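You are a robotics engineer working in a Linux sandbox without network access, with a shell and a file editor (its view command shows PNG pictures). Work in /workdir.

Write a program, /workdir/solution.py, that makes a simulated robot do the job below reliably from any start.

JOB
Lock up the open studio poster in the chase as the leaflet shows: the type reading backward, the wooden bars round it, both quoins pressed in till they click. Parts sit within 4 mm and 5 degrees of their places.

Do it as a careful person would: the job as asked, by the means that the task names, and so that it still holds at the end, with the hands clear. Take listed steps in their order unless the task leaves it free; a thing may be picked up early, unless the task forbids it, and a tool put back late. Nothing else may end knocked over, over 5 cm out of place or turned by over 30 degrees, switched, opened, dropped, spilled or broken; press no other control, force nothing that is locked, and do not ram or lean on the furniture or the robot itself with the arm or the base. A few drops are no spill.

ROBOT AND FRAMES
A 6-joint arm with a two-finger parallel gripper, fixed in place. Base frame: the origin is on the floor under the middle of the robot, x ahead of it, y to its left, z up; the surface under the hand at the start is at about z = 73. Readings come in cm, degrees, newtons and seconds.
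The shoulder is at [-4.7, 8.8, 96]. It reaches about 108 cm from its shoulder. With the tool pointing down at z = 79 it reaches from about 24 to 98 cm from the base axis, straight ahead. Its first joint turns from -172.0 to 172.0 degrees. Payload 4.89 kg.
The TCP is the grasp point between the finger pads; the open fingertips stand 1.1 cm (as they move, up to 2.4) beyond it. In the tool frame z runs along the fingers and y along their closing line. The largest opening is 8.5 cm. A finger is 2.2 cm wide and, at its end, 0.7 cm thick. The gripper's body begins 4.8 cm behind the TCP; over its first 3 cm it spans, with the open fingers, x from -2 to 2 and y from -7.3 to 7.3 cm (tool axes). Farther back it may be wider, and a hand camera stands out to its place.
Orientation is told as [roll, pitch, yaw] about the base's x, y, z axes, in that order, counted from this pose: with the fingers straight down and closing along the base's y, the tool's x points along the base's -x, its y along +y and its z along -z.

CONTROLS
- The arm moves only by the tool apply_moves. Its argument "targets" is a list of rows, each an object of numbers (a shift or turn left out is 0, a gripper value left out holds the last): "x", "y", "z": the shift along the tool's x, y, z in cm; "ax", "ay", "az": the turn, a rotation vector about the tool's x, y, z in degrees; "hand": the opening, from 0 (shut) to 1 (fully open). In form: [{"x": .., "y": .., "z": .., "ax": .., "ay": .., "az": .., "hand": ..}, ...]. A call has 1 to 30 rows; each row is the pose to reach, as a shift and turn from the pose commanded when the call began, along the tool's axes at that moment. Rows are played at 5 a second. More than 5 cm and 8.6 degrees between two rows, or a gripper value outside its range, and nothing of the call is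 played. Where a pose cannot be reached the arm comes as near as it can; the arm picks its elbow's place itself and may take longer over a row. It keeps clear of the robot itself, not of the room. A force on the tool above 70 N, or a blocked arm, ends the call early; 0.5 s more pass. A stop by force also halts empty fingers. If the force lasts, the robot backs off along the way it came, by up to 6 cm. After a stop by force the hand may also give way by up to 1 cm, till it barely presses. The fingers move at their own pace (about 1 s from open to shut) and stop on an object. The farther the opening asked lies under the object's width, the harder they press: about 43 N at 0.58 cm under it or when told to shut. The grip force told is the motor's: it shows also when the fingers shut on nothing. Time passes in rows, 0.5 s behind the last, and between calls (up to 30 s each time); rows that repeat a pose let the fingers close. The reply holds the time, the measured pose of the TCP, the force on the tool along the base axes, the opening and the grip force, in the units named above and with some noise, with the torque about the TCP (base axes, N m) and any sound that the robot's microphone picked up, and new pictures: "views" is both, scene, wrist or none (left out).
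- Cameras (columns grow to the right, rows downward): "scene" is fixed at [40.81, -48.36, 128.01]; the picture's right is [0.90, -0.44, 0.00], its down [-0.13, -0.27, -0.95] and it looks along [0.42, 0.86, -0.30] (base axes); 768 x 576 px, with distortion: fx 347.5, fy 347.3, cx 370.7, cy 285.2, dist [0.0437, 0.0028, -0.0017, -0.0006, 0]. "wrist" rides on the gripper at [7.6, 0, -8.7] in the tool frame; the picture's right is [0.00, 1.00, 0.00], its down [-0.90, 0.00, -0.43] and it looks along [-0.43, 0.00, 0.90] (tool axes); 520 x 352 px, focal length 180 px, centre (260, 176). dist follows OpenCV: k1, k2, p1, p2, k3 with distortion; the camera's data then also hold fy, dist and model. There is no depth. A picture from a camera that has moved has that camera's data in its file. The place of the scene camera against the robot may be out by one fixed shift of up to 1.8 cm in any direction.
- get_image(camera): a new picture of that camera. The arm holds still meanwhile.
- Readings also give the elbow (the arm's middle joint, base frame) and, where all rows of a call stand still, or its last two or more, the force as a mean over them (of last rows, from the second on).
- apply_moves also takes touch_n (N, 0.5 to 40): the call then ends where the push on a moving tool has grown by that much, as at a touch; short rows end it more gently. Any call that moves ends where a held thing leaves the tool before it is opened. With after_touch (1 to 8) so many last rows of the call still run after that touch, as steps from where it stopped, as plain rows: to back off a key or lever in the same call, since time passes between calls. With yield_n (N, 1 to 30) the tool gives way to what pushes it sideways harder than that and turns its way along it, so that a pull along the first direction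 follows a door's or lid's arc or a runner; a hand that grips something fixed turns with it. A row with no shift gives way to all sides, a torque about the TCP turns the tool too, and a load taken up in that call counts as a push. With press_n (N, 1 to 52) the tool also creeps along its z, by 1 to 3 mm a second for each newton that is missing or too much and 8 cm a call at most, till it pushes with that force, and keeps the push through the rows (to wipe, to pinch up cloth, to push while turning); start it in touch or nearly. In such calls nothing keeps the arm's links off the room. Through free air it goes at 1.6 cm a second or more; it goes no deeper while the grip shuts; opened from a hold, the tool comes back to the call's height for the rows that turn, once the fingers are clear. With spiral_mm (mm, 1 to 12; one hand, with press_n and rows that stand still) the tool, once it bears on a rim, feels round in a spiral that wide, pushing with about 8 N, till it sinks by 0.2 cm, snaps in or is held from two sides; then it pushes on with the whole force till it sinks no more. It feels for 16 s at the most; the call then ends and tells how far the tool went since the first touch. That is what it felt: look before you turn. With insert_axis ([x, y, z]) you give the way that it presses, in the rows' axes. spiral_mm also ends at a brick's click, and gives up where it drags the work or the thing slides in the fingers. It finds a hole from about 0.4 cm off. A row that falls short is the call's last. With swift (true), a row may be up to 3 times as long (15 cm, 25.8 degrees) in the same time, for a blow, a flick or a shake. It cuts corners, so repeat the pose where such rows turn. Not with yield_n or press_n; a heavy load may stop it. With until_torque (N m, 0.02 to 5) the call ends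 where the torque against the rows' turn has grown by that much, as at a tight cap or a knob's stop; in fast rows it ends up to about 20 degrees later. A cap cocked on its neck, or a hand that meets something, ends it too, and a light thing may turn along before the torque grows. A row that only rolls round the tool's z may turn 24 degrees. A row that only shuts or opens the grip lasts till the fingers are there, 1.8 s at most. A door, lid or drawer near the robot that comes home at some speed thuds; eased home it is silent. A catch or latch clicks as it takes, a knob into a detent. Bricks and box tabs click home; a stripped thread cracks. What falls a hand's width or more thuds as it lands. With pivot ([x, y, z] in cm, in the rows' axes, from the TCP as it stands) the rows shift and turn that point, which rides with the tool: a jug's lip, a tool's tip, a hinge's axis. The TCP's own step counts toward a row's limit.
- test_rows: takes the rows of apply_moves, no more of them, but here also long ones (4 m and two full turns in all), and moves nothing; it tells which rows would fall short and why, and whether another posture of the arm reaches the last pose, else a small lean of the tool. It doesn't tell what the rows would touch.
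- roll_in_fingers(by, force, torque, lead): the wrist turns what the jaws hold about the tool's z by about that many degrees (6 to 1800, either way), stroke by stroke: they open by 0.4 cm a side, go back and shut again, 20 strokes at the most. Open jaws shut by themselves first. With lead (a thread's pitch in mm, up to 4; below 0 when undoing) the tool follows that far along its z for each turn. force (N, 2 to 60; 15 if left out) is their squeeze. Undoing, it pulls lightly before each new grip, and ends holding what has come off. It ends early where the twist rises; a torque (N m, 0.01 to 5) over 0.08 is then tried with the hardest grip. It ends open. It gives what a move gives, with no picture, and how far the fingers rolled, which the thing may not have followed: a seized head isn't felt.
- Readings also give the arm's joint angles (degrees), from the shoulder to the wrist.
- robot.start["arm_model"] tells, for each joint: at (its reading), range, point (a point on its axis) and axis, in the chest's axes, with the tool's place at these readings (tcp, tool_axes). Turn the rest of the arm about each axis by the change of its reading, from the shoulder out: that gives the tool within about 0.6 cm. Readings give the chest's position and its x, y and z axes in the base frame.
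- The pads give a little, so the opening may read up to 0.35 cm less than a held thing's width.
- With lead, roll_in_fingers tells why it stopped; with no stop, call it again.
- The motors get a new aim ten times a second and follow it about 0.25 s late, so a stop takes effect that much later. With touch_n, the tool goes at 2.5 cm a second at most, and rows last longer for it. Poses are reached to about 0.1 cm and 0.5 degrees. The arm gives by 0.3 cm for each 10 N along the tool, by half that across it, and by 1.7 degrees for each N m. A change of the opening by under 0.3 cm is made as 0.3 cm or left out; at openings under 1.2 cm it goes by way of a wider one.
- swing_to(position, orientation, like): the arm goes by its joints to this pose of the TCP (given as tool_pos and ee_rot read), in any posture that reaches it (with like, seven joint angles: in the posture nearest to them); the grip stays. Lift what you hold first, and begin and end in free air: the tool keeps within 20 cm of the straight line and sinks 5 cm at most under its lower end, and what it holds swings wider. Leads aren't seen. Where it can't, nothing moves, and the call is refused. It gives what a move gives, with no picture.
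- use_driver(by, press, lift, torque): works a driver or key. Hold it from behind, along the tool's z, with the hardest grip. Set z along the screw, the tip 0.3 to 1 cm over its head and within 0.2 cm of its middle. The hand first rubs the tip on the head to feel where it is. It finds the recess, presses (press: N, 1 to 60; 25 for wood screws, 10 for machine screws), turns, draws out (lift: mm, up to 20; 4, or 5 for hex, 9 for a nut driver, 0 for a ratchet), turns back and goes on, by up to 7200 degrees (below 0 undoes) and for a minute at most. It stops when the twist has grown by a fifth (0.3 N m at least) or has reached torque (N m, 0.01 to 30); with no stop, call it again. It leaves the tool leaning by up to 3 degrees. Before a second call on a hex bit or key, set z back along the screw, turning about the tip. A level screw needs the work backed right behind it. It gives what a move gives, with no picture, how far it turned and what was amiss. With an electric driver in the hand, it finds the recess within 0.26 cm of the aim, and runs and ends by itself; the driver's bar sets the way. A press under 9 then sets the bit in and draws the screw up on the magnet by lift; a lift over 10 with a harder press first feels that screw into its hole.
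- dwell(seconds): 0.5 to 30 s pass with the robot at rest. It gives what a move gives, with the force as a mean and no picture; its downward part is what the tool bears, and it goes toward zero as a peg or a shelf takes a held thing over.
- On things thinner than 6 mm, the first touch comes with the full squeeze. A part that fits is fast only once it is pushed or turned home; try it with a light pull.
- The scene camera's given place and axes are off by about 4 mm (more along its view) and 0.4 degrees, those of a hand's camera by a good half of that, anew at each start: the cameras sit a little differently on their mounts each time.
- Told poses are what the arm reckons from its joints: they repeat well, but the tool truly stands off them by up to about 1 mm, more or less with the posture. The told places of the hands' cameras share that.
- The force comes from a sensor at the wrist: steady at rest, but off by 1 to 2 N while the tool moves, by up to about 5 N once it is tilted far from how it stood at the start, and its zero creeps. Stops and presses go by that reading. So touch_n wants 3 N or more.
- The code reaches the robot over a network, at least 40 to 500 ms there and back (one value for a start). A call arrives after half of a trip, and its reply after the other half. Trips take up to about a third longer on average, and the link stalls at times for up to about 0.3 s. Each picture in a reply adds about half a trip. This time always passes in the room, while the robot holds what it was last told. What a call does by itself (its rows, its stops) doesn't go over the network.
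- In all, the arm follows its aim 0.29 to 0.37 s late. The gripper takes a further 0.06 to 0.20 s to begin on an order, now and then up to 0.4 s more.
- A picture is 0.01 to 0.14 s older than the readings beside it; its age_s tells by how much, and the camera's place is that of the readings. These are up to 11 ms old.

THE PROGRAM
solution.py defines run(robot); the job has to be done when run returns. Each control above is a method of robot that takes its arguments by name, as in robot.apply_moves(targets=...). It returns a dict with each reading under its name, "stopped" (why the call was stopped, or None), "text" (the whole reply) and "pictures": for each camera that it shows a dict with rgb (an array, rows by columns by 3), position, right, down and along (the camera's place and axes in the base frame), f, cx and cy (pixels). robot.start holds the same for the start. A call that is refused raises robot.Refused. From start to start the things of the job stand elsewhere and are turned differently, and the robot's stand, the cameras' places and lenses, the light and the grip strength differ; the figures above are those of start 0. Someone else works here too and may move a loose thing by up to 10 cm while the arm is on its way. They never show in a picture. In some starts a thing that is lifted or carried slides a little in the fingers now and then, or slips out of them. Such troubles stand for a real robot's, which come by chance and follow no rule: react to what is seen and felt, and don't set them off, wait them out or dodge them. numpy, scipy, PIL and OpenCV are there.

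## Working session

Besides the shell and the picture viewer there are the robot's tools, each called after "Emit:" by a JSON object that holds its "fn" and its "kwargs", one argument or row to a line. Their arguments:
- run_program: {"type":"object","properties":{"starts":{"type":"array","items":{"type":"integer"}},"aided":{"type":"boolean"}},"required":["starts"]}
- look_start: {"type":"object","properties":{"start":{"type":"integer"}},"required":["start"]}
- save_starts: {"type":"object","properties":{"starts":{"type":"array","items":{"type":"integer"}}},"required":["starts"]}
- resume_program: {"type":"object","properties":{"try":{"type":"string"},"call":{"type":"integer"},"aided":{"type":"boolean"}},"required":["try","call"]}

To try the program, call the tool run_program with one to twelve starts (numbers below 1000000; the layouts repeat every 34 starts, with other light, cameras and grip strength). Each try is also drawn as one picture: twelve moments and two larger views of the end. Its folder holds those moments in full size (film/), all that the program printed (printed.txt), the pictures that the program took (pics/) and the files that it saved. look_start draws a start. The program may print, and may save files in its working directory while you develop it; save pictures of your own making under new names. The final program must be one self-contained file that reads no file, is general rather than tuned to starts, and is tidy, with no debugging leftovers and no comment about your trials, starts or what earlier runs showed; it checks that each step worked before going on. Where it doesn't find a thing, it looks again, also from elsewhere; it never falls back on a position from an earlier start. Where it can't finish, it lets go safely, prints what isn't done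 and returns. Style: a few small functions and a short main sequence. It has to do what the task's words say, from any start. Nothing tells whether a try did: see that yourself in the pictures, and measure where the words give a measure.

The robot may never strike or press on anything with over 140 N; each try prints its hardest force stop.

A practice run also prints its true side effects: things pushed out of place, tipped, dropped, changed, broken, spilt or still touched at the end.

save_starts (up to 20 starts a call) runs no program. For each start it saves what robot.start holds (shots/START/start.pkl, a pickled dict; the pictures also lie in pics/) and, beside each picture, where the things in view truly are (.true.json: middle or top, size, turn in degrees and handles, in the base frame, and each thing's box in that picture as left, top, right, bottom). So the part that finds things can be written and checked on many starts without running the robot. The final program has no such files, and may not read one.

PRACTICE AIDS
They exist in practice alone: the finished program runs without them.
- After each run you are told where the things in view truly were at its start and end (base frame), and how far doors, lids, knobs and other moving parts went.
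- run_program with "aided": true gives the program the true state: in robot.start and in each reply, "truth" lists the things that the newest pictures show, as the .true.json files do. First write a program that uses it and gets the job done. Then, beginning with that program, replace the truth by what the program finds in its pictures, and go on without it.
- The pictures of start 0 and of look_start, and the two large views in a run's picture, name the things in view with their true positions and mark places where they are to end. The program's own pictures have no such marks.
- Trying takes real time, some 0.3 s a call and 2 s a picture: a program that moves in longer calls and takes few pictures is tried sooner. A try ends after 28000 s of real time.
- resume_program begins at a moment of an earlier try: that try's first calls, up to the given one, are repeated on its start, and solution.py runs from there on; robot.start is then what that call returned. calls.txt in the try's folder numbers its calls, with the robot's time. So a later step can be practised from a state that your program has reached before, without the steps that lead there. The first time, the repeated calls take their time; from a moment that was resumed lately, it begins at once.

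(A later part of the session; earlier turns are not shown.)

```bash
cd /workdir; ls; ls runs; cat build.sh; wc -l src/*.py dev/*.py; cat src/a_models.py src/b_arm.py
```

```text
build.sh
dev
pics
runs
shots
solution.py
src
start0
002_start1
003_start0
004_start0
005_start0
006_start0
007_start0
008_start1
008_start11
008_start16
008_start18
008_start3
008_start5
008_start9
009_start0
010_start0
011_start1
012_start11
012_start2
012_start3
012_start4
012_start5
#!/bin/bash
# build.sh [state.pkl]
cd /workdir; cat src/[a-g]_*.py dev/shim.py > solution.py
if [ -n "$1" ]; then python - "$1" >> solution.py <<'P'
import sys,zlib,base64
print("import zlib as _z, base64 as _b\n_RESUME = _pk.loads(_z.decompress(_b.b64decode(%r)))"%base64.b64encode(zlib.compress(open(sys.argv[1],'rb').read())))
P
fi
python -c "exec(open('solution.py').read(),{})"
  152 src/a_models.py
   85 src/b_arm.py
  185 src/c_vision.py
  137 src/d_parts.py
  150 src/e_bench.py
  233 src/f_handle.py
  100 src/g_main.py
    4 dev/calls.py
   14 dev/cm.py
   23 dev/col.py
   26 dev/det.py
   75 dev/fitchase.py
   84 dev/fitchase2.py
   17 dev/leaf.py
   30 dev/lib.py
   13 dev/mont.py
   32 dev/mot.py
    8 dev/off.py
   16 dev/ov.py
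    8 dev/pic.py
   28 dev/plan.py
   19 dev/rep.py
   28 dev/replay.py
   53 dev/shim.py
   32 dev/survey_main.py
 1552 total
"""Lock up the OPEN STUDIO poster forme in the chase, step by step as the leaflet shows.

Units are cm, degrees and newtons; poses are 4 x 4 matrices.
Chase frame: origin in the middle of the bed, x along the lines of type, y away from the quoins.
Part frames: origin in the middle of the underside, axes as the part lies in the chase.
Hand frame: origin at the TCP, x away from the camera, y along the closing line, z up the fingers.
"""
import functools
import itertools

import cv2
import numpy as np
from scipy.optimize import least_squares
from scipy.spatial.transform import Rotation


class Trouble(Exception):
    """A step that did not work."""


# ---------------------------------------------------------------- geometry

def pose(x=0.0, y=0.0, z=0.0, yaw=0.0, pitch=0.0, roll=0.0):
    cy, cp, cr = np.cos(np.radians([yaw, pitch, roll]))
    sy, sp, sr = np.sin(np.radians([yaw, pitch, roll]))
    return np.array([[cy * cp, cy * sp * sr - sy * cr, cy * sp * cr + sy * sr, x],
                     [sy * cp, sy * sp * sr + cy * cr, sy * sp * cr - cy * sr, y],
                     [-sp, cp * sr, cp * cr, z],
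                     [0, 0, 0, 1]])


def unpose(T):
    """The arguments of pose() that give T."""
    angles = [np.arctan2(T[1, 0], T[0, 0]), -np.arcsin(np.clip(T[2, 0], -1, 1)), np.arctan2(T[2, 1], T[2, 2])]
    return np.r_[T[:3, 3], np.degrees(angles)]


inv = np.linalg.inv


def apply(T, points):
    return np.asarray(points, float) @ T[:3, :3].T + T[:3, 3]


def wrap(angle, period=360):
    return (angle + period / 2) % period - period / 2


def raised(T, height):
    return pose(z=height) @ T


def corners(box):
    return np.array(list(itertools.product(*zip(*box))), float)


# ---------------------------------------------------------------- the parts

class Shape:
    """A rigid thing made of boxes (low corner, high corner), with an optional raised letter on the first box."""

    def __init__(self, name, colour, boxes, letter=(), symmetric=True):
        self.name, self.colour, self.symmetric = name, colour, symmetric
        self.boxes = np.array(boxes, float)
        self.corners = np.vstack([corners(box) for box in self.boxes])
        self.size = self.boxes[0, 1] - self.boxes[0, 0]
        self.letter = [np.array(ring, float) for ring in letter]
        self.solids = list(self.boxes)
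        if letter:
            points = np.vstack(self.letter)
            self.solids.append([np.r_[points.min(0), 0], np.r_[points.max(0), self.size[2] + RELIEF]])
        samples = []
        for (x0, y0, z0), (x1, y1, z1) in self.boxes:
            samples += edge_samples([(x0, y0), (x1, y0), (x1, y1), (x0, y1)], z0, z1, 1)
        for ring in self.letter:
            samples += edge_samples(ring, self.size[2], self.size[2] + RELIEF, -1)
        self.points, self.tangents, self.faces_a, self.faces_b, self.signs = map(np.array, zip(*samples))


def edge_samples(ring, z0, z1, sign):
    """Points on the edges of a prism over an anticlockwise ring, with their direction and both faces' normals."""
    ring, up, samples = np.array(ring, float), np.array([0.0, 0, 1]), []
    steps = np.roll(ring, -1, 0) - ring
    along = np.c_[steps / np.linalg.norm(steps, axis=1)[:, None], np.zeros(len(ring))]
    out = np.cross(along, up)
    for i, start in enumerate(ring):
        edges = [(np.r_[start, z0], np.r_[steps[i], 0], out[i], -up), (np.r_[start, z1], np.r_[steps[i], 0], out[i], up),
                 (np.r_[start, z0], up * (z1 - z0), out[i], out[i - 1])]
        for origin, step, face_a, face_b in edges:
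            length = np.linalg.norm(step)
            if length > 0.45:
                count = int(np.clip(length / 0.3, 1, 40))
                for s in np.linspace(0.22, length - 0.22, count) if count > 1 else [length / 2]:
                    samples.append((origin + step * s / length, step / length, face_a, face_b, sign))
    return samples


def slab(width, depth, height, z=0.0):
    return (-width / 2, -depth / 2, z), (width / 2, depth / 2, z + height)


def half_turned(points):
    return points + [(-x, -y) for x, y in points]


def octagon(x, y, cut):
    return half_turned([(x, cut - y), (x, y - cut), (x - cut, y), (cut - x, y)])


def block(name, width, *letter, symmetric=False):
    return Shape(name, "wood", [slab(width, 5.0, 2.0)], letter, symmetric)


RELIEF = 0.3
STAR = block("star", 3.0, [((0.72, 1.43)[k % 2] * np.cos(k * np.pi / 6), (0.72, 1.43)[k % 2] * np.sin(k * np.pi / 6))
                           for k in range(12)], symmetric=True)
TYPE_O = block("letter O", 4.2, octagon(1.9, 2.3, 0.82), octagon(1.15, 1.55, 0.38)[::-1], symmetric=True)
TYPE_I = block("letter I", 1.8, half_turned([(0.375, -2.3), (0.375, 2.3)]), symmetric=True)
TYPE_N = block("letter N", 4.6, half_turned([(-2.1, -2.3), (-1.35, -2.3), (-1.35, -1.93), (1.35, 0.77), (1.35, -2.3),
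                                             (2.1, -2.3)]), symmetric=True)
TYPE_S = block("letter S", 3.4, half_turned([(1.5, 0.25), (1.5, 1.65), (0.8, 2.3), (-0.8, 2.3), (-1.5, 1.65), (-1.5, 0.85),
                                             (-0.75, 0.85), (-0.75, 1.33), (-0.5, 1.55), (0.5, 1.55), (0.75, 1.33),
                                             (0.75, 0.75)]), symmetric=True)
TYPE_P = block("letter P", 3.2, [(0.65, -2.3), (1.4, -2.3), (1.4, 2.3), (-0.55, 2.3), (-1.4, 1.45), (-1.4, 0.3),
                                 (-0.55, -0.57), (0.65, -0.57)],
               [(0.65, 0.18), (-0.25, 0.18), (-0.65, 0.6), (-0.65, 1.15), (-0.25, 1.55), (0.65, 1.55)])
TYPE_E = block("letter E", 2.8, [(-1.2, -2.3), (1.2, -2.3), (1.2, 2.3), (-1.2, 2.3), (-1.2, 1.55), (0.45, 1.55), (0.45, 0.375),
                                 (-0.85, 0.375), (-0.85, -0.375), (0.45, -0.375), (0.45, -1.55), (-1.2, -1.55)])
TYPE_T = block("letter T", 3.6, [(-0.375, -2.3), (0.375, -2.3), (0.375, 1.55), (1.6, 1.55), (1.6, 2.3), (-1.6, 2.3),
                                 (-1.6, 1.55), (-0.375, 1.55)])
TYPE_U = block("letter U", 3.8, [(-0.9, -2.3), (0.9, -2.3), (1.7, -1.5), (1.7, 2.3), (0.95, 2.3), (0.95, -1.17), (0.57, -1.55),
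                                 (-0.57, -1.55), (-0.95, -1.17), (-0.95, 2.3), (-1.7, 2.3), (-1.7, -1.5)])
TYPE_D = block("letter D", 4.0, [(-0.75, -2.3), (1.8, -2.3), (1.8, 2.3), (-0.75, 2.3), (-1.8, 1.25), (-1.8, -1.25)],
               [(1.05, -1.55), (-0.42, -1.55), (-1.05, -0.92), (-1.05, 0.92), (-0.42, 1.55), (1.05, 1.55)])
BAR = Shape("furniture bar", "red", [slab(20.8, 2.0, 1.6)])
REGLET = Shape("reglet", "wood", [slab(20.8, 1.2, 1.6)])
STICK = Shape("side stick", "brown", [slab(16.8, 1.6, 1.6)])
QUOIN = Shape("quoin", "brass", [slab(5.0, 1.6, 1.4), slab(3.6, 1.2, 0.8, z=1.4)])

UPPER_LINE = [STAR, TYPE_N, TYPE_E, TYPE_P, TYPE_O, STAR]
LOWER_LINE = [TYPE_O, TYPE_I, TYPE_D, TYPE_U, TYPE_T, TYPE_S]
BLOCKS = list(dict.fromkeys(UPPER_LINE + LOWER_LINE))

HALF_X, HALF_Y, WALL, WALL_TOP, BED = 12.15, 8.53, 1.35, 1.2, 0.6
RIBS, RIB_LENGTH = (-8.75, -3.25, 3.25, 8.75), 1.4
OUTER_X, OUTER_Y = HALF_X + WALL, HALF_Y + WALL
CHASE = Shape("chase", "grey", [((-OUTER_X, y, 0), (OUTER_X, y + WALL, WALL_TOP)) for y in (HALF_Y, -OUTER_Y)]
              + [((x, -OUTER_Y, 0), (x + WALL, OUTER_Y, WALL_TOP)) for x in (HALF_X, -OUTER_X)]
              + [((x - 0.18, -HALF_Y, 0), (x + 0.18, RIB_LENGTH - HALF_Y, WALL_TOP)) for x in RIBS])
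LEAFLET = Shape("leaflet", "grey", [((-21, 0, 0), (21, 20, 33))])
LEAFLET_LEAN, TABLE_Z = 29, 73.0
SHAPES, TABLE_HALF = BLOCKS + [BAR, REGLET, STICK, QUOIN], (60, 48)


# ---------------------------------------------------------------- the arm

OPEN, PAD = 8.5, 1.1
BASE_AXIS, SHOULDER_Z, SIDE_OFFSET, WRIST_LINK, HAND_LENGTH, ARM_LENGTH = np.array([6.0, 0]), 96.0, 13.4, 10.0, 24.2, 80.8


def tip_length(opening):
    """How far the fingertips stand beyond the TCP."""
    return np.interp(opening, [0, 1.7, 3.4, 5.1, 6.8, OPEN], [2.40, 2.44, 2.33, 2.06, 1.67, 1.10])


def bearing(point):
    """The first joint's angle that puts the wrist over a point."""
    x, y = point[:2] - BASE_AXIS
    return np.degrees(np.arctan2(y, x) - np.arcsin(SIDE_OFFSET / max(np.hypot(x, y), SIDE_OFFSET)))


def reachable(hand, slack=0.0):
    wrist = apply(hand, [0, 0, HAND_LENGTH])
    plane = pose(*BASE_AXIS, SHOULDER_Z, bearing(wrist))
    link = np.cross(plane[:3, 1], hand[:3, 2])
    link /= np.linalg.norm(link)
    forearm_end = apply(inv(plane), wrist - WRIST_LINK * link)
    last_joint = np.degrees(np.arccos(np.clip(link @ hand[:3, 0], -1, 1)))
    return 20 < forearm_end[0] and np.hypot(forearm_end[0], forearm_end[2]) < ARM_LENGTH + slack and last_joint < 166 + 2 * slack


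def unwound(hand):
    """The arguments of pose() for a hand, with the yaw that the last joint reaches without passing its stop."""
    values = unpose(hand)
    facing = bearing(apply(hand, [0, 0, HAND_LENGTH]))
    values[3] = facing + wrap(values[3] - facing)
    return values


class Arm:
    """Moves the hand to poses in the base frame, never winding the wrist through its stop."""

    def __init__(self, robot):
        self.robot, self.reply, self.grip = robot, robot.start, OPEN
        self.aim = self.hand

    @property
    def hand(self):
        return pose(*self.reply["tool_pos"], *self.reply["ee_rot"][::-1])

    @property
    def opening(self):
        return self.reply["gripper_width"]

    def move(self, goal, grip=None, step=4.0, hold=0, **options):
        """Go to a pose in steps of at most `step` cm. Tells whether the hand got there unhindered."""
        start, end = unwound(self.aim), unwound(goal)
        count = int(max(1, np.ceil(np.linalg.norm((end - start)[:3]) / step), np.ceil(np.linalg.norm((end - start)[3:]) / 8)))
        if count + hold > 30:
            return (self.move(pose(*(start + end) / 2), grip, step, **options)
                    and self.move(goal, grip, step, hold, **options))
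        self.grip = self.grip if grip is None else float(np.clip(grip, 0, OPEN))
        rows = []
        for i in range(1, count + hold + 1):
            delta = inv(self.aim) @ pose(*(start + (end - start) * min(1, i / count)))
            values = np.r_[delta[:3, 3], Rotation.from_matrix(delta[:3, :3]).as_rotvec(degrees=True)] * ([-1, 1, -1] * 2)
            rows.append(dict(zip(("x", "y", "z", "ax", "ay", "az"), values.tolist()), hand=self.grip / OPEN))
        self.reply = self.robot.apply_moves(targets=rows, **options)
        return self.track(start, end)

    def track(self, start, end):
        """Keep up with the pose that the robot takes as commanded, which the next rows count from."""
        now, way = unpose(self.hand), (end - start)[:3]
        if self.reply["stopped"] and way.any():
            end = start + (end - start) * np.clip((now - start)[:3] @ way / (way @ way), 0, 1)
        error = np.r_[(now - end)[:3], wrap((now - end)[3:])]
        astray = np.linalg.norm(error[:3]) > 1.5 or np.abs(error[3:]).max() > 4
        loaded = np.linalg.norm(self.reply["force"]) > 4.5
        self.aim = pose(*(end + error * (1 if astray else 0 if loaded else 0.2)))
        return not (self.reply["stopped"] or astray)

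        self.move(self.aim, opening, hold=2)

    def feel(self, goal, force=4.0, step=0.15):
        """Creep toward a pose. Tells whether something was touched on the way."""
        return not self.move(goal, step=step, touch_n=force)
```

```bash
cd /workdir; cat src/c_vision.py src/d_parts.py
```

```text
# ---------------------------------------------------------------- pictures

NOMINAL_MOUNT = pose(-7.6, 0, 8.7, pitch=-25.5) @ np.array([[0.0, 1, 0, 0], [1, 0, 0, 0], [0, 0, -1, 0], [0, 0, 0, 1]])


def hand_boxes(opening):
    """Boxes in the hand frame that hold the fingers, their links and the gripper's body."""
    tip, boxes = tip_length(opening), [((-2, -7.3, 4.8), (2, 7.3, 8))]
    for inner, outer, half, z0, z1 in ((0, 0.65, PAD, 0, 0.55), (0, 1.4, PAD, 0.55, 4), (-0.3, 3.5, 1.9, 3.7, 9)):
        for side in (-1, 1):
            y0, y1 = sorted((side * (opening / 2 + inner), side * (opening / 2 + outer)))
            boxes.append(((-half, y0, z0 - tip), (half, y1, z1 - tip)))
    return np.array(boxes)


def warmth(rgb):
    return np.log((rgb[..., 0] + 6.0) / (rgb[..., 2] + 6.0))


def sample(image, uv):
    uv = np.nan_to_num(uv, nan=-99).astype(np.float32)
    return cv2.remap(image, uv[..., 0], uv[..., 1], cv2.INTER_LINEAR)


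class View:
    """A picture of the hand's camera, placed by the arm's own reading and the camera's mount."""

    def __init__(self, arm, mount):
        picture = arm.reply["pictures"]["wrist"]
        self.rgb, self.hand, self.mount = picture["rgb"].astype(np.float32), arm.hand, mount
        self.focal, self.centre = picture["f"], np.array([picture["cx"], picture["cy"]]) - 0.5
        self.free = np.zeros(self.rgb.shape[:2], np.float32)
        self.free[2:-2, 2:-2] = 1
        for box in hand_boxes(arm.opening) + [[-0.08] * 3, [0.08] * 3]:
            cv2.fillConvexPoly(self.free, self.outline(self.hand, box).round().astype(np.int32), 0)

    @property
    def eye(self):
        return (self.hand @ self.mount)[:3, 3]

    def project(self, points):
        seen = apply(inv(self.hand @ self.mount), points)
        return self.focal * seen[..., :2] / np.maximum(seen[..., 2:], 0.5) + self.centre

    def outline(self, T, box):
        return cv2.convexHull(self.project(apply(T, corners(box))).astype(np.float32))[:, 0]

    def on_level(self, uv, z):
        """Where the rays through some pixels meet a level plane."""
        rays = np.c_[(uv - self.centre) / self.focal, np.ones(len(uv))] @ (self.hand @ self.mount)[:3, :3].T
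        return self.eye + rays * ((z - self.eye[2]) / np.minimum(rays[:, 2:], -0.05))


def plan_grid(frame, half_x, half_y, cell):
    """A regular grid of points in a frame's xy plane: x along the columns, y along the rows."""
    x, y = np.meshgrid(np.arange(-half_x, half_x + cell / 2, cell), np.arange(-half_y, half_y + cell / 2, cell))
    return apply(frame, np.dstack([x, y, 0 * x]))


def hidden(points, eye, boxes, backed):
    """Which points have one of the boxes between them and the eye or, where `backed`, behind them."""
    rays = (eye - points)[:, None] + 1e-9
    a, b = (boxes[:, 0] + 0.01 - points[:, None]) / rays, (boxes[:, 1] - 0.01 - points[:, None]) / rays
    enter, leave = np.minimum(a, b).max(2), np.maximum(a, b).min(2)
    return ((leave > enter) & ((leave > 0) | backed[:, None])).any(1)


def find_edges(view, image, shape, T, reach, wanted):
    """Match a shape's outlines with steps in an image: model points, the pixels found and the outlines' normals."""
    eye = apply(inv(T), view.eye)
    facing_a, facing_b = (((eye - shape.points) * normals).sum(1) > 0 for normals in (shape.faces_a, shape.faces_b))
    keep = (facing_a != facing_b) & wanted & ~hidden(shape.points, eye, shape.boxes, shape.signs > 0)
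    points, tangents, outward = shape.points[keep], shape.tangents[keep], (shape.faces_a + shape.faces_b)[keep]
    if not len(points):
        return points, points[:, :2], points[:, :2], 0
    uv = view.project(apply(T, points))
    along = view.project(apply(T, points + 0.01 * tangents)) - uv
    along /= np.linalg.norm(along, axis=1, keepdims=True) + 1e-9
    normal = along[:, ::-1] * [1, -1]
    normal *= np.sign(((view.project(apply(T, points + 0.01 * outward)) - uv) * normal).sum(1, keepdims=True))
    offsets = np.arange(-reach - 0.5, reach + 0.6, 0.25)
    lines = uv[:, None] + normal[:, None] * offsets[:, None]
    profile = sum(sample(image, lines + along[:, None] * s) for s in (-1, 0, 1)) / 3
    steps = np.maximum((profile[:, :-4] - profile[:, 4:]) * shape.signs[keep, None], 0)
    peak = (steps * (1 - 0.4 * (offsets[2:-2] / reach) ** 2)).argmax(1)
    weights = np.maximum(steps - 0.6 * steps[np.arange(len(peak)), peak, None], 0) * (abs(np.arange(steps.shape[1]) - peak[:, None]) < 6)
    found = uv + normal * ((weights @ offsets[2:-2]) / (weights.sum(1) + 1e-9))[:, None]
    in_sight = sample(view.free, lines).min(1) > 0.99
    good = in_sight & (steps.max(1) > 5) & (peak > 0) & (peak < steps.shape[1] - 1)
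    return points[good], found[good], normal[good], in_sight.sum()


def fit_edges(views, images, shape, place, spread, reaches, wanted=True):
    """Adjust the parameters of place(), a pose, till the shape's outlines lie on the images' edges.

    Returns the pose and the share of the outlines in sight that then lie on an edge.
    """
    values, share = np.zeros(len(spread)), 0.0
    for reach in reaches:
        T = place(values)
        matches = [find_edges(view, image, shape, T, reach, wanted) for view, image in zip(views, images)]
        if sum(len(match[0]) for match in matches) < 8:
            return T, 0.0

        def misses(trial):
            T = place(trial)
            return np.concatenate([((view.project(apply(T, points)) - found) * normal).sum(1)
                                   for view, (points, found, normal, _) in zip(views, matches)] + [0.3 * trial / spread])
        result = least_squares(misses, values, loss="cauchy", f_scale=reach / 4, x_scale=spread, max_nfev=8)
        values = result.x
        share = (abs(result.fun[:-len(values)]) < 0.8).sum() / sum(match[3] for match in matches)
    return place(values), share


# ---------------------------------------------------------------- finding the chase

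def table_bearing(scene):
    """The direction in which the fixed camera sees the blue table."""
    points = plan_grid(pose(z=73), 120, 120, 1.5).reshape(-1, 3)
    points = points[(abs(np.hypot(*points[:, :2].T) - 85) < 35) & ((points - scene["position"]) @ scene["along"] > 10)]
    seen = (points - scene["position"]) @ np.array([scene["right"], scene["down"], scene["along"]]).T
    uv = scene["f"] * seen[:, :2] / seen[:, 2:] + [scene["cx"], scene["cy"]]
    rgb = sample(scene["rgb"].astype(np.float32), uv[None])[0]
    points, blueness = points[rgb.sum(1) > 90], -warmth(rgb[rgb.sum(1) > 90])
    x, y = points[blueness > np.percentile(blueness, 88) - 0.07, :2].mean(0) - BASE_AXIS
    return np.degrees(np.arctan2(y, x))


def best_match(view, features, template, frame, turns):
    """Search the level of a frame, round its origin, for a template with cells of 0.5 cm. Returns a pose and a score."""
    matches = []
    for turn in turns:
        grid = plan_grid(frame @ pose(yaw=turn), 45, 45, 0.5)
        plan = sample(features.astype(np.float32), view.project(grid))
        plan[::2, ::2] += 0.05  # a blank area must not match
        scores = cv2.matchTemplate(plan, template.astype(np.float32), cv2.TM_CCOEFF_NORMED)
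        row, column = np.unravel_index(scores.argmax(), scores.shape)
        middle = grid[row + template.shape[0] // 2, column + template.shape[1] // 2]
        matches.append((pose(*middle, unpose(frame)[3] + turn), scores.max()))
    return max(matches, key=lambda match: match[1])


def spot_chase(view):
    """Search a picture for a dark frame round a pale bed on the blue table."""
    local = abs(plan_grid(pose(), OUTER_X + 1.5, OUTER_Y + 1.5, 0.5))
    inside, within = ((local[..., 0] < x) & (local[..., 1] < y) for x, y in ((HALF_X, HALF_Y), (OUTER_X, OUTER_Y)))
    template = np.dstack([np.select([inside, within], [0.4, -0.6]), np.where(within, 0, -0.9)])
    features = np.dstack([np.log(view.rgb.mean(2) + 6), 2 * warmth(view.rgb)])
    frame = pose(*view.hand[:2, 3], TABLE_Z + BED + 0.8, unpose(view.hand)[3] - 90)
    chase, score = best_match(view, features, template, frame, range(-88, 90, 4))
    return raised(chase, -0.8), score


def spot_leaflet(view, maps, chase):
    """Search a picture for the foot of the leaflet, a long white edge on the blue table behind the chase."""
    x, y, _ = plan_grid(pose(), LEAFLET.size[0] / 2 + 3, 2, 0.5).transpose(2, 0, 1)
    template = np.sign(y) * (abs(x) < LEAFLET.size[0] / 2) - 2.0 * (abs(x) > LEAFLET.size[0] / 2) * (y > 0)
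    paper = maps["grey"] * (view.rgb.mean(2) > np.median(view.rgb.mean(2)[maps["table"] > 0.9]))
    return best_match(view, paper - maps["table"], template, chase @ pose(y=50, z=-BED), range(-40, 41, 2))


def darkness(view):
    return cv2.GaussianBlur(255 - view.rgb.mean(2), (0, 0), 0.5)


def chase_outlines():
    """The chase's edge samples that lie on its inner or outer contours, not on seams between its boxes."""
    x, y, z = abs(CHASE.points).T
    level = CHASE.tangents[:, 2] == 0
    outer = (np.isclose(x, OUTER_X) | np.isclose(y, OUTER_Y)) & (z > 0)
    return level & (outer | ((x < HALF_X + 0.01) & (y < HALF_Y + 0.01) & (CHASE.points[:, 1] > 0.1 - HALF_Y) | (np.isclose(y, HALF_Y) & (x < HALF_X))))


def fit_chase(views, chase, with_mount):
    """Fit the chase's place and turn on the table, and with several views also the mount of the camera."""
    mount, images = views[0].mount, [darkness(view) for view in views]

    def place(values):
        for view in views if with_mount else ():
            view.mount = mount @ pose(*values[3:])
        return chase @ pose(values[0], values[1], 0, values[2])
    spread = [2, 2, 4] + ([0.3] * 3 + [0.4] * 3 if with_mount else [])
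    return fit_edges(views, images, CHASE, place, np.array(spread), (6, 4, 3, 2, 2), chase_outlines())


# ---------------------------------------------------------------- finding the parts

HUES = {"table": (-0.18, -0.14), "grey": (0.02, 0.01), "wood": (0.22, 0.44), "red": (0.51, 0.30), "brown": (0.28, 0.22),
        "brass": (0.32, 1.0)}
CONTRASTS = {"wood": (1, 0, -1), "red": (1, -1.5, 0.5), "brown": (1.6, -2.2, 0.6), "brass": (0, 1, -1)}
CELL = 0.25


class Part:
    """A shape at a pose."""

    def __init__(self, shape, T):
        self.shape, self.T = shape, T

    @property
    def middle(self):
        return apply(self.T, [0, 0, self.shape.size[2] / 2])

    @property
    def upright(self):
        return self.T[2, 2] > 0.9

    @property
    def outline(self):
        return cv2.convexHull(apply(self.T, self.shape.corners)[:, :2].astype(np.float32))

    def covers(self, point, margin=0.0):
        return cv2.pointPolygonTest(self.outline, (float(point[0]), float(point[1])), True) > -margin

    def overlaps(self, other):
        return self.covers(other.middle, 0.6) or other.covers(self.middle, 0.6)


def hues(rgb):
    return -np.diff(np.log(rgb + 6), axis=-1)


def contrast(view, colour):
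    """An image in which things of a colour are brighter than what is likely to lie round them."""
    balance = np.exp([-view.white[0], 0, view.white[1]])
    return cv2.GaussianBlur(view.rgb @ (balance * CONTRASTS[colour]).astype(np.float32), (0, 0), 0.5)


def colour_maps(view):
    """For each colour, how surely each pixel shows it."""
    hue = hues(cv2.GaussianBlur(view.rgb, (0, 0), 0.6)) - view.white
    distances = ((hue[..., None, :] - np.array(list(HUES.values()), np.float32)) ** 2).sum(-1)
    weights = np.exp((distances.min(-1, keepdims=True) - distances) / 0.01)
    maps = dict(zip(HUES, (weights * view.free[..., None] / weights.sum(-1, keepdims=True)).astype(np.float32).transpose(2, 0, 1).copy()))
    warm = contrast(view, "wood")
    inked = maps["wood"] * np.clip(2 - 3 * warm / np.maximum(cv2.dilate(warm, np.ones((7, 7))), 1), 0, 1)
    return dict(maps, wood=maps["wood"] - inked, ink=maps["grey"] + maps["brown"] + inked, seen=view.free)


def resting(shape, roll=0.0, pitch=0.0):
    """The pose of a shape that lies on one of its faces, centred on the origin."""
    points = apply(pose(roll=roll, pitch=pitch), shape.corners)
    return pose(*-(points.min(0) + points.max(0))[:2] / 2, -points[:, 2].min(), 0, pitch, roll)


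@functools.cache
def templates(shape, roll):
    """Top views of a resting shape at many turns: its poses, and where its own colour and its letter show."""
    half = int(np.hypot(*shape.size[:2]) / 2 / CELL) + 4
    turns = np.arange(0, 180 if shape.symmetric and not roll else 360, 5 if half < 25 else 2)
    poses, pictures = [pose(yaw=turn) @ resting(shape, roll) for turn in turns], []
    for T in poses:
        def pixels(points):
            return ((apply(T, points)[:, :2] / CELL + half + 0.5) * 4 - 0.5).round().astype(np.int32)
        body, letter = np.zeros((2, 8 * half + 4, 8 * half + 4), np.float32)
        for box in shape.boxes:
            cv2.fillConvexPoly(body, cv2.convexHull(pixels(corners(box))), 1)
        if shape.letter:
            cv2.fillPoly(letter, [pixels(np.c_[ring, 0 * ring[:, 0]]) for ring in shape.letter], 1)
        rim = cv2.dilate(body, cv2.getStructuringElement(cv2.MORPH_ELLIPSE, (25, 25))) - body
        faces = [face / face.sum() for face in ((body - letter, letter) if shape.letter else (body, 1e-9 * body))]
        faces = [face * 8 for face in faces] if shape.letter else [faces[0] * 16, letter]
        pictures.append(cv2.resize(np.dstack(faces + [rim * 16 / body.sum()]), None, fx=0.25, fy=0.25, interpolation=cv2.INTER_AREA))
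    return poses, np.array(pictures)


def spot_shape(plan, shape, roll):
    """Where a plan of colour maps looks like a resting shape: (evidence, share, row, column, pose) for each place."""
    poses, pictures = templates(shape, roll)
    half, own, seen = pictures.shape[1] // 2, plan[shape.colour], plan["seen"]
    layers = np.pad(np.dstack([2 * own - seen, 2 * plan["ink"] - seen, -0.3 * own]), [(half, half), (half, half), (0, 0)])
    likely = cv2.blur(own, (17, 17) if shape.letter else (5, 5)) > (0.1 if shape.letter else 0.7)
    likely &= cv2.blur(plan["table"], (41, 41)) > 0.15
    rows, columns = np.nonzero(likely) if half < 25 else 2 * np.array(np.nonzero(likely[::2, ::2]))
    if not len(rows):
        return []
    windows = np.lib.stride_tricks.sliding_window_view(layers, pictures.shape[1:])[:, :, 0]
    scores = np.vstack([windows[rows[i:i + 200], columns[i:i + 200]].reshape(-1, pictures[0].size) @ pictures.reshape(len(poses), -1).T
                        for i in range(0, len(rows), 200)])
    best, found = scores.max(1), []
    while best.max() > 0.25:
        i = best.argmax()
        found.append((best[i], rows[i], columns[i], poses[scores[i].argmax()]))
        best[np.hypot(rows - rows[i], columns - columns[i]) < 6] = 0
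    return found


def fit_part(view, part, place, spread, reaches=(5, 3, 2)):
    """Sharpen a part's pose by its edges. Returns the share of its outline that was found."""
    part.T, share = fit_edges([view], [contrast(view, part.shape.colour)], part.shape, place, np.array(spread), reaches)
    return share


def fit_lying(view, part):
    spot = pose(*part.T[:2, 3])
    rest = inv(spot) @ part.T
    return fit_part(view, part, lambda v: spot @ pose(v[0], v[1], 0, v[2]) @ rest, [1, 1, 6])


def spot_parts(view, level, shapes):
    """The parts that a picture shows lying on a level."""
    reach = 1.2 * (view.eye[2] - level)
    grid = plan_grid(pose(*apply(view.hand, [0, 0, 0])[:2], level + 1.6), reach, reach, CELL)
    uv = view.project(grid)
    plan = {name: sample(np.ascontiguousarray(image), uv) for name, image in view.maps.items()}
    guesses, parts = [], []
    for shape in shapes:
        for roll in (0, 90) if shape is QUOIN else (0,):
            for score, row, column, T in spot_shape(plan, shape, roll):
                x, y, _ = view.on_level(uv[row, column][None], level + (2.2 if shape.letter else 1.0))[0]
                if np.hypot(x - view.eye[0], y - view.eye[1]) < reach:
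                    guesses.append((score, Part(shape, pose(x, y, level) @ T)))
    fitted = []
    for score, part in sorted(guesses, key=lambda guess: -guess[0]):
        if sum(other.overlaps(part) for _, other in fitted) < 4:
            fitted.append((fit_lying(view, part) + score / 2, part))
    for score, part in sorted(fitted, key=lambda guess: -guess[0]):
        if score > 0.8 and not any(other.overlaps(part) for other in parts):
            parts.append(part)
    return parts
```

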